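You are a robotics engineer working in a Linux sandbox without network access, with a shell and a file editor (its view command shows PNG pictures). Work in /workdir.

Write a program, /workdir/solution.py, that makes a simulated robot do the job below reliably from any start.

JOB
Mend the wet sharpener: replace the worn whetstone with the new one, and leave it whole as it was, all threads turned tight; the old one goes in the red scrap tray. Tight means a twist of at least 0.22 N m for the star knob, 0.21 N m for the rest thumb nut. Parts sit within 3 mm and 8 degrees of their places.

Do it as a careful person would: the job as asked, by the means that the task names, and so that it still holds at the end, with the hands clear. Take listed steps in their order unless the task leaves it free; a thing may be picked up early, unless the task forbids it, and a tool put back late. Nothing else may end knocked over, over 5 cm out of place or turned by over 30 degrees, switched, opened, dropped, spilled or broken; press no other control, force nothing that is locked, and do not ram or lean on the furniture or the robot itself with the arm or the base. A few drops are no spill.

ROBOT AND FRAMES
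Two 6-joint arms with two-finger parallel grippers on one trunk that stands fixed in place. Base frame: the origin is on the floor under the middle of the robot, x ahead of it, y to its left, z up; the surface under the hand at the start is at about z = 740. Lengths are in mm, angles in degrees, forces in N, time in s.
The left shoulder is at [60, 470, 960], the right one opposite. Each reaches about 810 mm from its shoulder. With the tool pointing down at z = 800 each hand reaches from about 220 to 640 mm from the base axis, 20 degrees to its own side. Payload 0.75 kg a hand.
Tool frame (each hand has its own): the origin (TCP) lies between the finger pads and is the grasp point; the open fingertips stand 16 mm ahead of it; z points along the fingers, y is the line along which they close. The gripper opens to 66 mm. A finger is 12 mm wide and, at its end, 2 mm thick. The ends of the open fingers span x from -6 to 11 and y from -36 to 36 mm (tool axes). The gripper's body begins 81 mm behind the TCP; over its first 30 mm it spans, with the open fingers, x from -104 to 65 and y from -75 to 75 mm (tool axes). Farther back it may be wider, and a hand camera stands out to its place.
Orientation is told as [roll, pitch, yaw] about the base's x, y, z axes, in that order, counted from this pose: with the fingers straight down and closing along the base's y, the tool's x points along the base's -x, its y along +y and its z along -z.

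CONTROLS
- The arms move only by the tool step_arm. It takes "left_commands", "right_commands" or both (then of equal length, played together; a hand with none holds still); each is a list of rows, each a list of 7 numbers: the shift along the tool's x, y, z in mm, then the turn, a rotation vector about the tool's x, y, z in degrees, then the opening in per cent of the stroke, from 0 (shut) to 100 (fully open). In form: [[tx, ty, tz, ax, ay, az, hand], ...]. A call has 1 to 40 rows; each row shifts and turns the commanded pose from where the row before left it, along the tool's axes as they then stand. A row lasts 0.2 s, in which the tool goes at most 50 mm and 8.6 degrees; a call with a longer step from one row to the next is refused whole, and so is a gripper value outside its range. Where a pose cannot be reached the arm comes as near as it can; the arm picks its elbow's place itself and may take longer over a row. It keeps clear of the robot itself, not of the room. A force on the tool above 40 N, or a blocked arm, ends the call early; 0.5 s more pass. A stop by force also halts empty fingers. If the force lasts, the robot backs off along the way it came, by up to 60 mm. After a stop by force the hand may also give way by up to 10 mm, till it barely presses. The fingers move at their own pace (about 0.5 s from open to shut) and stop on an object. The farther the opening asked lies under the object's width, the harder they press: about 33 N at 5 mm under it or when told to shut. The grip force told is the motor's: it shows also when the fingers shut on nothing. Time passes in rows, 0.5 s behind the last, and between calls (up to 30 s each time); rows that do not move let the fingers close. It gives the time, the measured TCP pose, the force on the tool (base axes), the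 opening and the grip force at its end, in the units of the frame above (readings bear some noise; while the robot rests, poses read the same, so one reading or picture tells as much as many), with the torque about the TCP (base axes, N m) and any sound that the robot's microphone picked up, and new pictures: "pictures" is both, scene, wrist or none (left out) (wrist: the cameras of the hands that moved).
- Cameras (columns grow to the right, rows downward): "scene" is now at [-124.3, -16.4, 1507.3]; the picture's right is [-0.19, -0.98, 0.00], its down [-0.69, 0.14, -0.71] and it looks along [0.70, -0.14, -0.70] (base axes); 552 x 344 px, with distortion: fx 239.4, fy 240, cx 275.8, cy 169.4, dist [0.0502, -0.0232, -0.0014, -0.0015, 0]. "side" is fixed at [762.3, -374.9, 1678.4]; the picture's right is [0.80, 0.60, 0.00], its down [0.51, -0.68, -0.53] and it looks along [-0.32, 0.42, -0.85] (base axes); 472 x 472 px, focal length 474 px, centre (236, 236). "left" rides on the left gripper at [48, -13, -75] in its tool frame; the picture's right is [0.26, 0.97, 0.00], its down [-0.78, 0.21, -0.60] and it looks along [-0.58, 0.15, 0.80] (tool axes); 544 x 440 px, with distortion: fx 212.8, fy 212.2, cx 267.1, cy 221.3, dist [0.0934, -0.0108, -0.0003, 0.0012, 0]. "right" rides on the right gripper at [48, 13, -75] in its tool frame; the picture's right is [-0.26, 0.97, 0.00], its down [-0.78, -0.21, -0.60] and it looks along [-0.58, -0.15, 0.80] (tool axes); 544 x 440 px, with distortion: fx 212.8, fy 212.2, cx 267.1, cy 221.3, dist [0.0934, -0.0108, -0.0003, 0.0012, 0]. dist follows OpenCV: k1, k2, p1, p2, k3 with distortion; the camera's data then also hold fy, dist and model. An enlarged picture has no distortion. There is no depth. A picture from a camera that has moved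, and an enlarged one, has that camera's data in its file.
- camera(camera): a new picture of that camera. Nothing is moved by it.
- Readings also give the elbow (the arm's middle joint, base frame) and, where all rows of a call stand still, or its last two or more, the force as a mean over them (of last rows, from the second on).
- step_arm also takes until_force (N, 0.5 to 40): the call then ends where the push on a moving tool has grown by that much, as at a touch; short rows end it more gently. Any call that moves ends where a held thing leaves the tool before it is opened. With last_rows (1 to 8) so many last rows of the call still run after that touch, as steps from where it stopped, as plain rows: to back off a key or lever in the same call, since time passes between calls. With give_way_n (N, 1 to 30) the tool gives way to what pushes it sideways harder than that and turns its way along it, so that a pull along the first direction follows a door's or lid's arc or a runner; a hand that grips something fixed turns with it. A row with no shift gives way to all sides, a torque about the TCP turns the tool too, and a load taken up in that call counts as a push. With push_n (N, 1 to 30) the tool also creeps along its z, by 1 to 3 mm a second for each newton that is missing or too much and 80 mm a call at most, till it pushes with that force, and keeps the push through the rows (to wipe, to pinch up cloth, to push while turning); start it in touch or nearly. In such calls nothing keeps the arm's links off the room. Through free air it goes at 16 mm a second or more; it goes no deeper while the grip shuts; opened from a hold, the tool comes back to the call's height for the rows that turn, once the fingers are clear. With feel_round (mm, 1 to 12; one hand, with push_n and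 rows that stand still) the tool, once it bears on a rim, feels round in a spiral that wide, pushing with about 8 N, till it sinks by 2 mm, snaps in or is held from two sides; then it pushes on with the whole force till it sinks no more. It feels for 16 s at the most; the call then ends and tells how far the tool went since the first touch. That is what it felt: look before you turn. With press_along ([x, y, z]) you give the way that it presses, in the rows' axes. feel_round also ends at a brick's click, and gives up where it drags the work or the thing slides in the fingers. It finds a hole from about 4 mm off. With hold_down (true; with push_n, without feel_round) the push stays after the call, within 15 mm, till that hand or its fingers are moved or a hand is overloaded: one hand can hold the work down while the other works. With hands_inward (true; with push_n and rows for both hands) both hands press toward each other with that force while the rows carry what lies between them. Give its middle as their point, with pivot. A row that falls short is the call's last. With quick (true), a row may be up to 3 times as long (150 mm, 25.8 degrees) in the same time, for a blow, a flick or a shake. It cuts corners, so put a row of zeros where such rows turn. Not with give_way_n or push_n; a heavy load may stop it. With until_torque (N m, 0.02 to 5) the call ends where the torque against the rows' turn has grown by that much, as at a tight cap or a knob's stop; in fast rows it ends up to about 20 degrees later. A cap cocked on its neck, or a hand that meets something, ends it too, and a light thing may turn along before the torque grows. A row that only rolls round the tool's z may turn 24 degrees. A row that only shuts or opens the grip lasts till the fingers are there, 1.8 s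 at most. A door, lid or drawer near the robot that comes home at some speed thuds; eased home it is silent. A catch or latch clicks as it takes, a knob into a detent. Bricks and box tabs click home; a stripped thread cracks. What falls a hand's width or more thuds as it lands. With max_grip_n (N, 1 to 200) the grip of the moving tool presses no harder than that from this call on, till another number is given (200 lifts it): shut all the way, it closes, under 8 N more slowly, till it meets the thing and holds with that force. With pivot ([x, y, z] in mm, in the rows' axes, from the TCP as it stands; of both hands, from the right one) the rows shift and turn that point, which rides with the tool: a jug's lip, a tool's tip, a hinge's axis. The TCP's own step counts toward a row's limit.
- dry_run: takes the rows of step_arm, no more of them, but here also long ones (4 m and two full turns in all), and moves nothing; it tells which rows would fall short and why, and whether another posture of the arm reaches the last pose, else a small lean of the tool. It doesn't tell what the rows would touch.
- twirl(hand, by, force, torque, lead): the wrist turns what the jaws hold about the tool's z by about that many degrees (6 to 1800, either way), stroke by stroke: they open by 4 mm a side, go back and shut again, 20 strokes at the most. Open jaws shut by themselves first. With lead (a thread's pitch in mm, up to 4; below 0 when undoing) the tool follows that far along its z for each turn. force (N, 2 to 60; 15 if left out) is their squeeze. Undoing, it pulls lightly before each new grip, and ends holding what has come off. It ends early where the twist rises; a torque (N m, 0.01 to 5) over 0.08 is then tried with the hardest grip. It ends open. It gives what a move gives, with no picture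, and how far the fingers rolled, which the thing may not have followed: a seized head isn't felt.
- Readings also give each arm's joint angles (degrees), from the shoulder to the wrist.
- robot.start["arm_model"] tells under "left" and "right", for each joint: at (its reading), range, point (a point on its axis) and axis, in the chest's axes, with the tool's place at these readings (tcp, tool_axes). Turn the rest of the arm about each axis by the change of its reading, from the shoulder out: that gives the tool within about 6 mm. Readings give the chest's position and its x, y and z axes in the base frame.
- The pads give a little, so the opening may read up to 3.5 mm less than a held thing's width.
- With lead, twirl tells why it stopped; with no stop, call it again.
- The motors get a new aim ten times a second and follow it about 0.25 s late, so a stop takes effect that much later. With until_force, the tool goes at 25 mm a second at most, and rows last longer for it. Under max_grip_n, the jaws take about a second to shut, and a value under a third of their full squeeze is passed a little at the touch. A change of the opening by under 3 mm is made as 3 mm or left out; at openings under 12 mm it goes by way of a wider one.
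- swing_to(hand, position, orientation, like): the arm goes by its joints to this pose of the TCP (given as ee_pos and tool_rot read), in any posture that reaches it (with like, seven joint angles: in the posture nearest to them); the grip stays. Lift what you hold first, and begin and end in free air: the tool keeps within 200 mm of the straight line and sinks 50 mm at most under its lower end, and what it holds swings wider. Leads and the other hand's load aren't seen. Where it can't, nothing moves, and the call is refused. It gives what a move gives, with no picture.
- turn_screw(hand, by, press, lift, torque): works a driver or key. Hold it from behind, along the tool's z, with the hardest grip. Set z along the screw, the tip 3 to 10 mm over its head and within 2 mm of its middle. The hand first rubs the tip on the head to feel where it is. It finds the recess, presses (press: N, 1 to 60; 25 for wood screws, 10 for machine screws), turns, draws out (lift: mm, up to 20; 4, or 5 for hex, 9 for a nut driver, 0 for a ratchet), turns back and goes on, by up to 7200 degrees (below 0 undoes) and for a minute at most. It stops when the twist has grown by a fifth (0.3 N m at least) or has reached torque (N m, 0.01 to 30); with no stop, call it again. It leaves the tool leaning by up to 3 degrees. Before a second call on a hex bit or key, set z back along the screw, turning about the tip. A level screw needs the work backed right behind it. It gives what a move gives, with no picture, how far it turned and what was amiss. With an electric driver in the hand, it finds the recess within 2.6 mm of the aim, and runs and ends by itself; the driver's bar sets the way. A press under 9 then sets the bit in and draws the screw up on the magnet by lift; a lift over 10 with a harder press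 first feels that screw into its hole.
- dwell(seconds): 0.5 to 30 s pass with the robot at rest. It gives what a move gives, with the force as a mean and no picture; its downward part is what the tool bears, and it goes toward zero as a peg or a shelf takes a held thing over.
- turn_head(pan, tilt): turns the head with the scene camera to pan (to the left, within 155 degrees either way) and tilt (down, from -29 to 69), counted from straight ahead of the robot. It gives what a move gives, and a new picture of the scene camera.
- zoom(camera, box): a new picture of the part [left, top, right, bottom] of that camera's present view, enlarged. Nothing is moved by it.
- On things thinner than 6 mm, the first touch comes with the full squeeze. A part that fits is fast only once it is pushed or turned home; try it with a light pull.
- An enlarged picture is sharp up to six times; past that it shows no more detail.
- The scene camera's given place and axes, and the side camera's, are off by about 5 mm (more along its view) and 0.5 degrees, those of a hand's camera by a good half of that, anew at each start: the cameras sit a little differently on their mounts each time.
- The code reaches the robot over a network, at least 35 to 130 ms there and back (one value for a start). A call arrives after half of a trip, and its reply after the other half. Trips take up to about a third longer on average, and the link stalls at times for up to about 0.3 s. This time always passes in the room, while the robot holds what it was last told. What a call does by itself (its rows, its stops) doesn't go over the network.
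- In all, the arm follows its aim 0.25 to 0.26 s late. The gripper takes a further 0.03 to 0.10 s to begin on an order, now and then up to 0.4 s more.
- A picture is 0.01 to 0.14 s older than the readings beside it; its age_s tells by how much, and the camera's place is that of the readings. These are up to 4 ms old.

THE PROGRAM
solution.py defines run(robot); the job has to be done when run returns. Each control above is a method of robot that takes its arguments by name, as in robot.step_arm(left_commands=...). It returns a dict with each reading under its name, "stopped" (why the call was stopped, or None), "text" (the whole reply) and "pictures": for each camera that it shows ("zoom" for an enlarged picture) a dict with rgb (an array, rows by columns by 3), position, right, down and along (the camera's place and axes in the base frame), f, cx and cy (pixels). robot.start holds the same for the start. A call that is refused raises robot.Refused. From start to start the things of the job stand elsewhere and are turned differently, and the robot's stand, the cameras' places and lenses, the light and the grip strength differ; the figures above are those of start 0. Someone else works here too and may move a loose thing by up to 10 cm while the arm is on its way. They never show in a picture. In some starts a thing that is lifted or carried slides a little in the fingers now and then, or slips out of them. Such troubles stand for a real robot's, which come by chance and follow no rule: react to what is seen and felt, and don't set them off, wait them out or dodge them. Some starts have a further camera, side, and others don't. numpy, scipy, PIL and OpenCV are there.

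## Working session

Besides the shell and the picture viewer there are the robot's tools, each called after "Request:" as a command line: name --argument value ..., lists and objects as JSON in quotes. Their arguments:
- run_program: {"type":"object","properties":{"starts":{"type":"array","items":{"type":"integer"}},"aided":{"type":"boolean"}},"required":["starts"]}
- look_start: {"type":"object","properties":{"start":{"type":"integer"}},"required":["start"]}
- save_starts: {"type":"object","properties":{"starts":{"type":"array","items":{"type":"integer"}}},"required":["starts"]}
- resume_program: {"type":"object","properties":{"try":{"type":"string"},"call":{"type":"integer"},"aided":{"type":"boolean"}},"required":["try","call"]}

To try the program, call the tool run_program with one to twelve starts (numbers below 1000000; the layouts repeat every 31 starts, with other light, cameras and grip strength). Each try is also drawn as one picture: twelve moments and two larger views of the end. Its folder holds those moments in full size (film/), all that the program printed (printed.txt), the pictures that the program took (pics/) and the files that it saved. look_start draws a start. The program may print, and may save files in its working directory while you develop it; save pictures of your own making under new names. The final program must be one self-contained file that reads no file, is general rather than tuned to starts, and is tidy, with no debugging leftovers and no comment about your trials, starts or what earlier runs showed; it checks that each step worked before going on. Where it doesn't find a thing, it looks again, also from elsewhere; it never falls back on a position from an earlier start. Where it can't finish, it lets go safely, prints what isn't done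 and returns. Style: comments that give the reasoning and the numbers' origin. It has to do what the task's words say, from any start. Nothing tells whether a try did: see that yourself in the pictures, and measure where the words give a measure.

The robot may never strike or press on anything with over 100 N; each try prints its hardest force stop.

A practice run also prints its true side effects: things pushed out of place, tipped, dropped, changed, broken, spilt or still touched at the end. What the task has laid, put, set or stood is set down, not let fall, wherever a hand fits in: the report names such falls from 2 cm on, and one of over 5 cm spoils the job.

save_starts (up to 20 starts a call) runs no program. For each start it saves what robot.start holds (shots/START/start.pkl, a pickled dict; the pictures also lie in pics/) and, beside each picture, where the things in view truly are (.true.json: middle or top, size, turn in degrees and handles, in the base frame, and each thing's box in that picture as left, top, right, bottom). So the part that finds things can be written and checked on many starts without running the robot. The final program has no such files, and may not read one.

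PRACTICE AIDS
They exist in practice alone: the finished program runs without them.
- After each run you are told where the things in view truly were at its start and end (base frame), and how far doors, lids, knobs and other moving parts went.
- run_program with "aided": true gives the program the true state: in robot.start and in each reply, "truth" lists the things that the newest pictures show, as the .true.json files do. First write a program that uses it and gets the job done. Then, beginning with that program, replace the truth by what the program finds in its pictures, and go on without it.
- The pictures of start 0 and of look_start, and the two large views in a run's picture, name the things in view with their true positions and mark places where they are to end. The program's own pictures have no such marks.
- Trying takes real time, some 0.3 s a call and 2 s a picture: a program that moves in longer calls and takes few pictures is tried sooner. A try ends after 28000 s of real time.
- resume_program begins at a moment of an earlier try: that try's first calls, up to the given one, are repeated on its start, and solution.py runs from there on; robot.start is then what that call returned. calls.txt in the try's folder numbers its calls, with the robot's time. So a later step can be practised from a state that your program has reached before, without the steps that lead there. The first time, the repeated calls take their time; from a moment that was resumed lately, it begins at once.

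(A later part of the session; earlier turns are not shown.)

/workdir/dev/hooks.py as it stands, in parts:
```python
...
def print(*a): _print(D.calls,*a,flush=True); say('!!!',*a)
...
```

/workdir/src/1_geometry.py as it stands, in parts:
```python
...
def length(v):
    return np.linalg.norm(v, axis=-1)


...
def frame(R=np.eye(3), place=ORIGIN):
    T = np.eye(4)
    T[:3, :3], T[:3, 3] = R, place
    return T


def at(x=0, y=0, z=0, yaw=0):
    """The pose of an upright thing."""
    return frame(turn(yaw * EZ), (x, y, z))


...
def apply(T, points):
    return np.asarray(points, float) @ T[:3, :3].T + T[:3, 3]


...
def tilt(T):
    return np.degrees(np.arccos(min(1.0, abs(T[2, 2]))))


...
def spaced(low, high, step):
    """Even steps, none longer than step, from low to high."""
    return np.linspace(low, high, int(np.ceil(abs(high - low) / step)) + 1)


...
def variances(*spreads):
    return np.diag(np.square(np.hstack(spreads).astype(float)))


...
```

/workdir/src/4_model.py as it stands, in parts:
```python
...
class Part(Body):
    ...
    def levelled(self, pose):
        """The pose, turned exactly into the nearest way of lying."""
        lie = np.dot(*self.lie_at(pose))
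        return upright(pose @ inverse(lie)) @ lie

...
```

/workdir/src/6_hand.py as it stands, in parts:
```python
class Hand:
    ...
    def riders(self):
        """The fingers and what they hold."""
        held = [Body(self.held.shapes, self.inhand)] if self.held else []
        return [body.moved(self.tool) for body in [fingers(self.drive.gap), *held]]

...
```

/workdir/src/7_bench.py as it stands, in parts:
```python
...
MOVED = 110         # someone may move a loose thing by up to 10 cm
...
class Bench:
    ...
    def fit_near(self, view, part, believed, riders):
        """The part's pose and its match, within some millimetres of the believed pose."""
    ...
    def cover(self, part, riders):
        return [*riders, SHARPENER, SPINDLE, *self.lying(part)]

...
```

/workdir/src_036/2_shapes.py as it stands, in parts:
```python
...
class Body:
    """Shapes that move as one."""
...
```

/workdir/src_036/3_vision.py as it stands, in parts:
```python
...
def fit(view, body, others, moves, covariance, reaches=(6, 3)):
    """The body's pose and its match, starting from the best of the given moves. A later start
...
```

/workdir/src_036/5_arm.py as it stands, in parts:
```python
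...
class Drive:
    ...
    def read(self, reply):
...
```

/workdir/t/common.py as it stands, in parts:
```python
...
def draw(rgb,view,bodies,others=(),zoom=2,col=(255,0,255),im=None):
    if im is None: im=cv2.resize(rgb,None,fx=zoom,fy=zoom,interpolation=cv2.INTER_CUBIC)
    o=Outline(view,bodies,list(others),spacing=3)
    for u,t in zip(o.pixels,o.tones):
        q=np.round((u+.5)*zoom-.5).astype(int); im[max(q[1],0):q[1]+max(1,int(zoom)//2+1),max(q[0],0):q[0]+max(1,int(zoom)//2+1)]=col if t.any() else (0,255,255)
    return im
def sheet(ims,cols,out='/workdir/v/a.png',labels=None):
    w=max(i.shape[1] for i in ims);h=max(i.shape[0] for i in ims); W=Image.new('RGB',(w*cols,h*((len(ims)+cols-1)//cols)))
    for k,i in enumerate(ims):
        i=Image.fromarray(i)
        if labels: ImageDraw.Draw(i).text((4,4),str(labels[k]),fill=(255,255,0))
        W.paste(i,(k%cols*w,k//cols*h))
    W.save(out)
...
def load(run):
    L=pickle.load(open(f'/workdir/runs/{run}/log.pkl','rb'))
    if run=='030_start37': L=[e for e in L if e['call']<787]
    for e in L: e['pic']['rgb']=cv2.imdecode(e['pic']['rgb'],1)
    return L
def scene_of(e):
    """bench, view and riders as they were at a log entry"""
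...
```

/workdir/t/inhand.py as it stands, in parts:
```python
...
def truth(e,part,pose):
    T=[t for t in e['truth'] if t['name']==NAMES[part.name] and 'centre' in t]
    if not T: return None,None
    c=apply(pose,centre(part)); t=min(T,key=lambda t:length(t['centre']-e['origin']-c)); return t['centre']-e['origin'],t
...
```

```bash
cd /workdir; awk '$1>=696 && $1<=830' runs/037_start141/dbg.txt | grep -v " look \|settle" | cut -c1-230 | head -70
```

```text
 696 TEXT heard: thud
 696 DROPPED tool rest [-43.37 274.18 156.15] 13 50
 698 !!! Trying to fit the tool rest: forced drop.
 702   travel [-42. 266. 180.] tilt 0 yaw -60 miss [ 0.34  0.77  0.33 -0.    0.01 -0.31] bias [ 0.47 -0.01  0.2   0.1   0.13  0.46] play [-0.02  0.08  0.03 -0.07 -0.12  0.08]
 703   cands tool rest cpu 15 [(158, 0.98, [-42.0, 268.0, -0.0], 3), (31, 0.41, [-34.0, 269.0, 0.0], 1), (10, 0.27, [-90.0, 259.0, 17.0], 3)] TRUE [([-43.0, 268.0, 9.0], 0)]
 704   travel [-42. 268. 180.] tilt 0 yaw -120 miss [-0.11 -0.74 -0.55 -0.12  0.07 -0.06] bias [ 0.46 -0.02  0.17  0.06  0.17  0.5 ] play [-0.03  0.06  0.03 -0.06 -0.12  0.09]
 705   cands tool rest cpu 4 [(110, 0.83, [-43.0, 268.0, 0.0], 4), (109, 0.81, [-42.0, 270.0, 14.0], 6), (100, 0.78, [-43.0, 282.0, 18.0], 4)] TRUE [([-43.0, 268.0, 9.0], 0)]
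 705   seen tool rest 0.83 132.82 [-43.26 268.23   0.38] err [0.5 0.3 1.1] yaw -173.0/187.0 tilt 4.5/0
 707   travel [-40. 261.  57.] tilt 4 yaw 97 miss [ 0.87 -0.76  0.88  0.1  -0.36  0.08] bias [0.39 0.05 0.12 0.16 0.24 0.01] play [-0.05  0.05  0.02 -0.08 -0.11  0.11]
 708   cands tool rest cpu 2 [(127, 0.77, [-35.0, 257.0, 9.0], 3), (107, 0.8, [-37.0, 259.0, 0.0], 5), (100, 0.7, [-31.0, 248.0, 17.0], 6)] TRUE [([-34.0, 239.0, 9.0], 0)]
 708   seen tool rest 0.77 155 [-37.95 266.75  -0.49] err [-4.  27.8  0.3] yaw -172.5/188.0 tilt 0.2/0 BAD
 711   slide True 15:(0.9,-0.6,1.1) 4:(-0.4,0.0,0.7) rot [-0.02  0.01 -0.14] F [0.3, -0.8, 1.5]
 712   cands tool rest cpu 4 [(134, 0.73, [-38.0, 270.0, 2.0], 4), (97, 0.58, [-34.0, 243.0, 17.0], 5), (37, 0.74, [-36.0, 254.0, -1.0], 3)] TRUE [([-34.0, 239.0, 9.0], 0)]
 712   seen tool rest 0.66 168 [-37.38 265.45  -0.6 ] err [-3.3 26.3  0.1] yaw -172.9/188.0 tilt 0.7/0 BAD
 716   took tool rest 5.2 32.7 [-7.09  0.   25.63]
 718   slide True 4:(-1.2,0.3,-0.5) 7:(-2.1,0.6,-0.9) rot [0.11 0.63 0.14] F [2.3, -1.9, -3.3]
 720   travel [-47.   7. 177.] tilt 0 yaw -90 miss [-2.74  1.44 -1.28  0.54  0.27  0.05] bias [ 0.23  0.01 -0.07  0.2   0.38 -0.07] play [-0.03  0.06  0.04 -0.09 -0.09  0.07]
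 721   held tool rest 0.81 96 [-0.   -0.03  0.14 -0.03 -0.53 -0.11]  err [ -0.1 -25.6   0.1] yaw -0.0/0.0 tilt 1.2/1 BAD
 725   held tool rest 0.79 93 [-0.06 -0.04  0.07  0.09  0.11  0.05]  err [  0.2 -26.3  -0.5] yaw 0.0/0.0 tilt 0.1/0 BAD
 739   slide False 25:(0.3,-0.6,1.0) 21:(0.3,-0.3,-1.0) 18:(0.2,-0.1,-2.4) 15:(0.3,0.3,-3.1) 12:(-0.1,0.3,-2.9) 8:(0.9,-0.1,-3.1) 5:(0.9,-0.4,-3.2) 2:(-0.3,2.0,-3.4) -2:(-0.5,2.2,-6.4) rot [0.65 0.49 0.09] F [-0.3, -0.4, 8.1]
 745   slide True 4:(-0.1,0.3,-1.0) 8:(0.9,-0.4,1.2) 13:(0.6,-0.1,0.6) 17:(0.2,-0.4,1.3) 21:(0.0,0.3,0.1) 25:(-0.0,0.3,-1.7) rot [ 0.34  0.26 -0.04] F [0.9, -0.7, -3.3]
 747   held tool rest 0.77 82 [ 6.42 -0.29 -0.34 -0.43  9.92  1.07] SLID err [ -0.7 -22.   -3.9] yaw -1.1/0.0 tilt 10.2/13 BAD
 759   slide False 25:(-0.0,-1.0,-0.5) 21:(0.3,-1.5,0.4) 18:(-0.3,-0.3,-1.7) 15:(0.0,-0.1,-2.1) 12:(0.5,-0.1,-3.0) 8:(-0.4,1.2,-4.6) rot [0.47 0.29 0.05] F [-0.3, 0.2, 5.8]
 763   slide True 4:(-0.2,0.8,-2.3) 9:(0.6,-0.3,-0.7) 13:(0.8,-0.5,-1.7) 17:(1.8,-1.7,1.0) rot [-0.24 -0.32 -0.19] F [-2.1, 3.6, -1.9]
 765   held tool rest 0.68 79 [-0.05 -0.51 -0.53 -0.08  2.08  1.01]  err [ -0.3 -22.3  -0.2] yaw -1.0/1.0 tilt 2.0/8 BAD
 781   slide False 25:(0.6,-1.4,0.3) 21:(0.0,-1.0,-1.5) 18:(0.8,-1.7,0.3) 15:(-0.2,-0.5,-1.8) 12:(-0.9,-0.1,-3.1) 8:(0.2,-0.0,-1.8) 5:(-0.6,0.3,-3.2) 2:(-1.2,0.9,-6.4) rot [0.63 0.36 0.  ] F [-1.3, 1.0, 8.7]
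 786   slide True 4:(-0.4,-0.1,0.1) 9:(-0.2,-0.6,-1.1) 13:(0.4,0.8,-0.7) 17:(-0.5,-0.2,-0.6) 22:(-0.6,0.4,-3.1) rot [ 0.21  0.25 -0.05] F [0.5, -1.7, -1.3]
 788   held tool rest 0.55 64 [ 3.06  0.18 15.5   0.46 -2.5  -0.01] SLID err [ -0.4 -22.4 -17. ] yaw -0.0/2.0 tilt 2.3/13 BAD
 801   slide True 25:(-0.3,-0.8,1.7) 21:(-0.4,-0.6,1.6) 18:(-0.4,-0.9,1.1) 15:(-0.6,-0.9,-0.7) 12:(0.6,-1.5,1.6) 8:(-0.1,-0.7,0.2) 5:(-0.0,-0.7,0.2) 2:(-0.4,-1.6,1.2) -2:(-0.1,-1.7,0.6) rot [-0.38 -0.12 -0.07] F [-0.4, 3.5, 1.0]
 806   slide True 10:(0.3,-1.1,0.0) 21:(0.7,-1.0,-0.3) 32:(0.2,-0.3,-0.6) rot [-0.04 -0.1  -0.02] F [0.5, -0.5, -2.4]
 807   UNSEEN tool rest 0.45 87 [-47.85  -0.03 108.71] err [  0.9 -23.  -11.5] yaw 1.2/2.0 tilt 1.7/18 BAD
 808   travel [-47.   0. 284.] tilt 0 yaw 0 miss [-0.23 -0.37  4.35 -0.43 -0.18  0.11] bias [ 0.25 -0.    0.05  0.09 -0.07 -0.02] play [-0.01  0.1   0.15 -0.12 -0.04  0.  ]
 809   cands tool rest cpu 10 [(135, 0.91, [-47.0, 26.0, 121.0], 14), (55, 0.55, [-47.0, -0.0, 116.0], 2), (20, 0.33, [-35.0, 26.0, 104.0], 5)] TRUE [([-49.0, 23.0, 130.0], 18)]
 810   travel [-48.  24. 284.] tilt 0 yaw -60 miss [-0.06 -2.34  0.86 -0.23 -0.22 -0.08] bias [ 0.21 -0.05  0.14  0.1  -0.03 -0.08] play [-0.02  0.08  0.13 -0.12 -0.04 -0.  ]
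 811   cands tool rest cpu 3 [(147, 0.96, [-47.0, 25.0, 120.0], 14), (83, 0.72, [-49.0, 22.0, 129.0], 9), (78, 0.7, [-50.0, 31.0, 123.0], 29)] TRUE [([-49.0, 23.0, 130.0], 18)]
 811   seen tool rest 0.96 152.5 [-47.19  25.34 119.79] err [ 0.8  0.2 -0.7] yaw 0.4/2.0 tilt 13.9/18
 811 !!! Trying to fit the tool rest: it does not sit in its place.
 814   travel [-48.  23. 284.] tilt 0 yaw 60 miss [ 0.92 -1.74  0.81 -0.31 -0.15 -0.12] bias [ 0.21 -0.08  0.22  0.1   0.01 -0.01] play [-0.02  0.07  0.11 -0.12 -0.03 -0.01]
 815   cands tool rest cpu 56 [(109, 0.87, [-48.0, 25.0, 122.0], 14), (102, 0.85, [-48.0, 18.0, 130.0], 15), (73, 0.7, [-47.0, -0.0, 118.0], 2)] TRUE [([-49.0, 23.0, 130.0], 18)]
 816   travel [-77.  73. 274.] tilt 20 yaw -60 miss [-1.36  0.2  -1.46  0.21  0.03 -0.31] bias [ 0.19 -0.08  0.1   0.1   0.03  0.09] play [-0.03  0.07  0.12 -0.12 -0.03 -0.  ]
 817   cands tool rest cpu 3 [(40, 0.55, [-54.0, 21.0, 125.0], 41), (40, 0.5, [-44.0, 42.0, 123.0], 36), (36, 0.52, [-51.0, 20.0, 117.0], 42)] TRUE [([-49.0, 23.0, 130.0], 18)]
 817   UNSEEN tool rest 0.55 73.33 [-53.56  20.69 124.68] err [ 1.7 -3.1  2.1] yaw 3.2/2.0 tilt 40.5/18 BAD
 818   travel [-19.  50. 274.] tilt 20 yaw -120 miss [-0.29  0.28  0.82 -0.16 -0.04 -0.02] bias [ 0.21 -0.01  0.06  0.04  0.04  0.17] play [-0.03  0.06  0.11 -0.11 -0.04 -0.  ]
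 819   cands tool rest cpu 5 [(76, 0.69, [-49.0, 21.0, 115.0], 7), (70, 0.7, [-45.0, 24.0, 129.0], 9), (66, 0.69, [-47.0, 17.0, 122.0], 11)] TRUE [([-49.0, 23.0, 130.0], 18)]
 819   UNSEEN tool rest 0.69 111.0 [-49.3   20.56 115.06] err [ 0.8 -2.7 -5.3] yaw 5.5/2.0 tilt 6.6/18 BAD
 820   travel [-106.  490.  288.] tilt 2 yaw 0 miss [ 2.    1.26  0.69  0.14 -0.13  0.33] bias [ 0.23 -0.12  0.2   0.09  0.11 -0.02] play [-0.03  0.05  0.1  -0.11 -0.04  0.01]
 821   cands tool rest cpu 180 [(117, 0.92, [-36.0, 29.0, 113.0], 37), (104, 0.79, [-34.0, 38.0, 107.0], 7), (93, 0.83, [-48.0, 25.0, 124.0], 11)] TRUE [([-49.0, 23.0, 130.0], 18)]
 822   cands tool rest cpu 206 [(75, 0.71, [-46.0, -2.0, 116.0], 5), (75, 0.78, [-53.0, 10.0, 127.0], 22), (22, 0.35, [-19.0, -271.0, 25.0], 3)] TRUE [([-49.0, 23.0, 130.0], 18)]
 823   travel [-72.  29. 282.] tilt 10 yaw 0 miss [-1.27 -0.98 -0.6  -0.03 -0.06  0.24] bias [ 0.09 -0.18  0.21  0.12  0.11 -0.37] play [-0.02  0.05  0.1  -0.11 -0.04  0.02]
 824   cands tool rest cpu 5 [(147, 0.95, [-47.0, 25.0, 121.0], 16), (49, 0.6, [-49.0, 36.0, 118.0], 32), (24, 0.39, [-34.0, 30.0, 119.0], 37)] TRUE [([-49.0, 23.0, 130.0], 18)]
 824   seen tool rest 0.95 155.0 [-46.6   25.43 120.91] err [0.6 0.3 0.3] yaw -0.7/2.0 tilt 16.5/18
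 826   travel [-51.  27. 179.] tilt 16 yaw -88 miss [ 0.67 -0.89  1.9  -0.28 -0.06  0.21] bias [ 0.13 -0.1   0.21  0.08  0.13 -0.32] play [-0.01  0.05  0.08 -0.11 -0.05  0.04]
 827   cands tool rest cpu 5 [(112, 0.8, [-47.0, 25.0, 121.0], 17), (19, 0.28, [-41.0, 22.0, 113.0], 4), (18, 0.33, [-55.0, 24.0, 118.0], 12)] TRUE [([-49.0, 23.0, 130.0], 18)]
 827   seen tool rest 0.79 167 [-46.88  25.17 120.95] err [ 0.2 -0.   0.2] yaw -0.9/2.0 tilt 17.6/18
 830   slide True 15:(-0.5,-0.2,0.4) 4:(0.6,-0.3,0.2) rot [-0.12 -0.06 -0.39] F [0.0, -0.5, 2.0]
```

```bash
cd /workdir; export OMP_NUM_THREADS=1; cat > t/d141.py <<'EOF'
exec(open('/workdir/t/inhand.py').read().split("if __name__")[0])
L={e['call']:e for e in load('037_start141')}; ims=[]
for call in (708,712,721):
    e=L[call]; b,v,Q,riders=scene_of(e); p=Q['tool rest']
    pose=e['seen'][0][1] if call<720 else e['tool']@e['inhand2']
    c,t=truth(e,p,pose); T=at(*c[:2],c[2]-9.75,t['yaw']+90+90*0-0); T=at(*(c-apply(pose,p.middle)))@pose
    for q in (pose,T): ims.append(draw(e['pic']['rgb'],v,[Body(p.shapes,q)],riders[:1],zoom=1.3))
sheet(ims,2)
EOF
python3 t/d141.py
```

```text
(no output)
```

View /workdir/v/a.png

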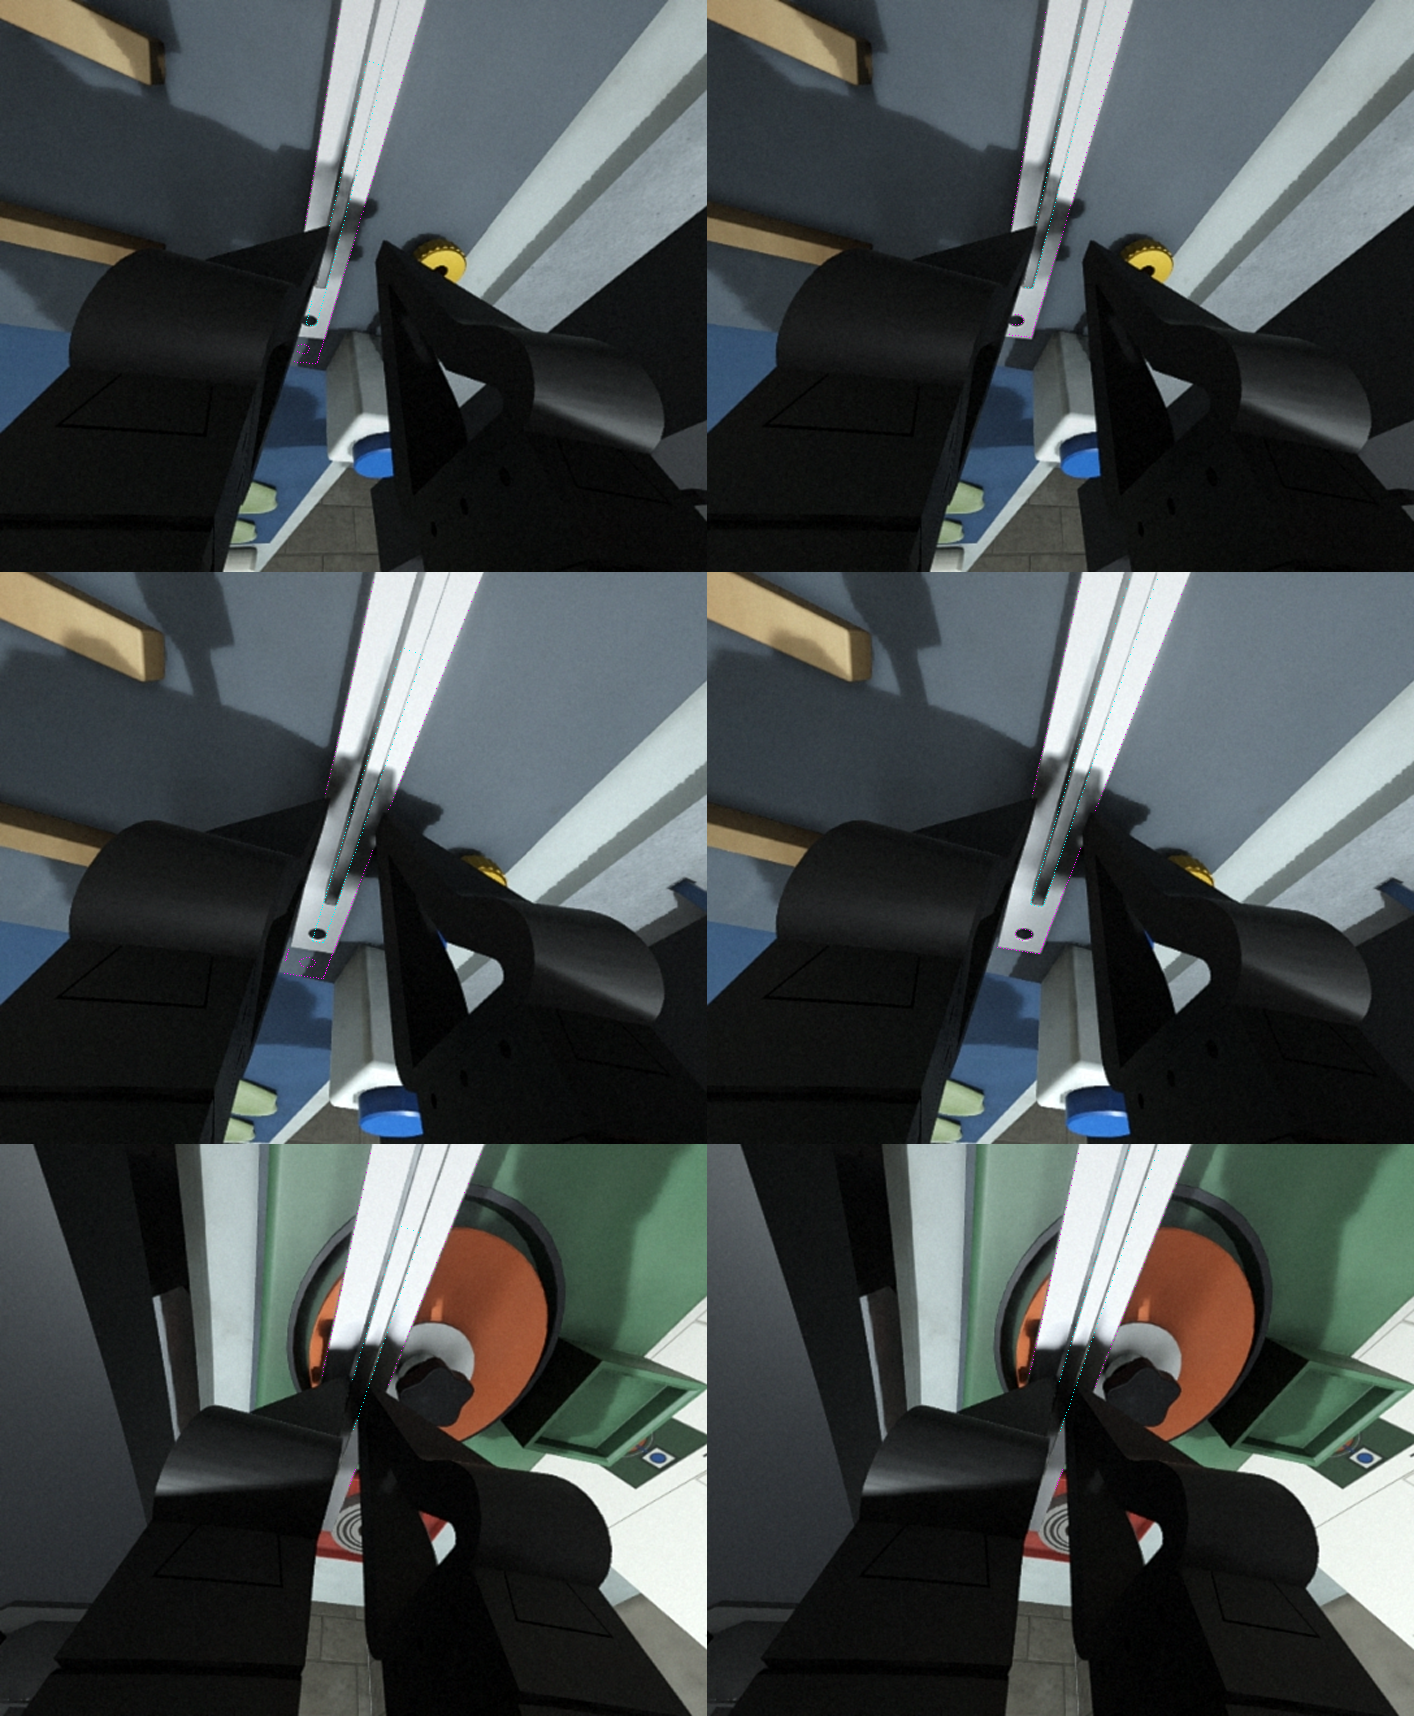

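```bash
cd /workdir; export OMP_NUM_THREADS=1; cat > t/len.py <<'EOF'
exec(open('/workdir/t/inhand.py').read().split("if __name__")[0])
from collections import defaultdict
R=defaultdict(list)
for run in [os.path.basename(r) for r in sorted(glob.glob('/workdir/runs/'+sys.argv[1])) if os.path.exists(r+'/log.pkl')]:
    for e in load(run):
        if e['kind']!='look' or e['held'] or e['gap']>30: continue
        for name,pose,ok in e.get('seen',[])[:1]:
            if name!='tool rest' or not ok or pose[2,3]>10 or tilt(pose)>3: continue
            b,v,Q,riders=scene_of(e); p=Q[name]; c,t=truth(e,p,pose)
            if c is None: continue
            true=at(*(c-apply(pose,p.middle))[:2])@p.levelled(pose)
            for off in (0,12,-12,29,-29,60,-60,95,-95):
                q,f=b.fit_near(v,p,true@at(1,off),riders)
                moves=[frame(place=w*q[:3,1]) for w in spaced(-MOVED,MOVED,2)]
                q2,f2=fit(v,Body(p.shapes,q),b.cover(p,riders),moves,variances(3*[1.5],3*[1]))
                R[off].append((f.share,length((q-true)[:2,3]),f2.share,length((q2-true)[:2,3]),f.count,f2.count))
pickle.dump(dict(R),open('/tmp/len_%s.pkl'%sys.argv[2],'wb'))
EOF
timeout 560 python3 t/len.py "036_*" a & timeout 560 python3 t/len.py "037_*" b; wait; python3 - <<'EOF'
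import pickle,numpy as np
np.set_printoptions(precision=2,suppress=True,linewidth=200)
A=[pickle.load(open(f'/tmp/len_{k}.pkl','rb')) for k in 'ab']
for off in A[0]:
    r=np.array(A[0][off]+A[1][off]); passed=r[:,0]>.5; bad=r[:,1]>4
    print(off,'n',len(r),'wrong&accepted',(passed&bad).sum(),'share',np.percentile(r[:,0],[0,50,100]),*[f"| m{m}: wrong {((np.where(r[:,2]>r[:,0]+m,r[:,3],r[:,1])>4)&(np.maximum(r[:,0],r[:,2]*(r[:,2]>r[:,0]+m))>.5)).sum()}" for m in (.02,.05,.08)])
EOF
```

```text
0 n 65 wrong&accepted 0 share [0.87 0.96 1.  ] | m0.02: wrong 0 | m0.05: wrong 0 | m0.08: wrong 0
12 n 65 wrong&accepted 42 share [0.72 0.83 0.97] | m0.02: wrong 40 | m0.05: wrong 42 | m0.08: wrong 43
-12 n 65 wrong&accepted 22 share [0.74 0.92 0.97] | m0.02: wrong 15 | m0.05: wrong 21 | m0.08: wrong 21
29 n 65 wrong&accepted 65 share [0.65 0.77 0.91] | m0.02: wrong 65 | m0.05: wrong 65 | m0.08: wrong 65
-29 n 65 wrong&accepted 65 share [0.66 0.79 0.86] | m0.02: wrong 65 | m0.05: wrong 65 | m0.08: wrong 65
60 n 65 wrong&accepted 64 share [0.5  0.63 0.92] | m0.02: wrong 64 | m0.05: wrong 64 | m0.08: wrong 64
-60 n 65 wrong&accepted 64 share [0.49 0.75 0.83] | m0.02: wrong 64 | m0.05: wrong 64 | m0.08: wrong 64
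95 n 65 wrong&accepted 22 share [0.34 0.46 0.79] | m0.02: wrong 22 | m0.05: wrong 22 | m0.08: wrong 22
-95 n 65 wrong&accepted 44 share [0.31 0.71 0.77] | m0.02: wrong 44 | m0.05: wrong 44 | m0.08: wrong 44
```

```bash
cd /workdir && wc -l src/*.py && cat build.sh && cat t/len.py
```

```text
   147 src/1_geometry.py
   246 src/2_shapes.py
   222 src/3_vision.py
   272 src/4_model.py
   184 src/5_arm.py
   255 src/6_hand.py
   275 src/7_bench.py
   472 src/8_job.py
  2073 total
#!/bin/bash
# ./build.sh [dev files] : final program, plus optional debug hooks
first=1
for f in src/[1-8]_*.py "$@"; do
  [ $first = 1 ] || printf '\n\n'
  first=0
  cat "$f"
done > solution.py
exec(open('/workdir/t/inhand.py').read().split("if __name__")[0])
from collections import defaultdict
R=defaultdict(list)
for run in [os.path.basename(r) for r in sorted(glob.glob('/workdir/runs/'+sys.argv[1])) if os.path.exists(r+'/log.pkl')]:
    for e in load(run):
        if e['kind']!='look' or e['held'] or e['gap']>30: continue
        for name,pose,ok in e.get('seen',[])[:1]:
            if name!='tool rest' or not ok or pose[2,3]>10 or tilt(pose)>3: continue
            b,v,Q,riders=scene_of(e); p=Q[name]; c,t=truth(e,p,pose)
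            if c is None: continue
            true=at(*(c-apply(pose,p.middle))[:2])@p.levelled(pose)
            for off in (0,12,-12,29,-29,60,-60,95,-95):
                q,f=b.fit_near(v,p,true@at(1,off),riders)
                moves=[frame(place=w*q[:3,1]) for w in spaced(-MOVED,MOVED,2)]
                q2,f2=fit(v,Body(p.shapes,q),b.cover(p,riders),moves,variances(3*[1.5],3*[1]))
                R[off].append((f.share,length((q-true)[:2,3]),f2.share,length((q2-true)[:2,3]),f.count,f2.count))
pickle.dump(dict(R),open('/tmp/len_%s.pkl'%sys.argv[2],'wb'))
```

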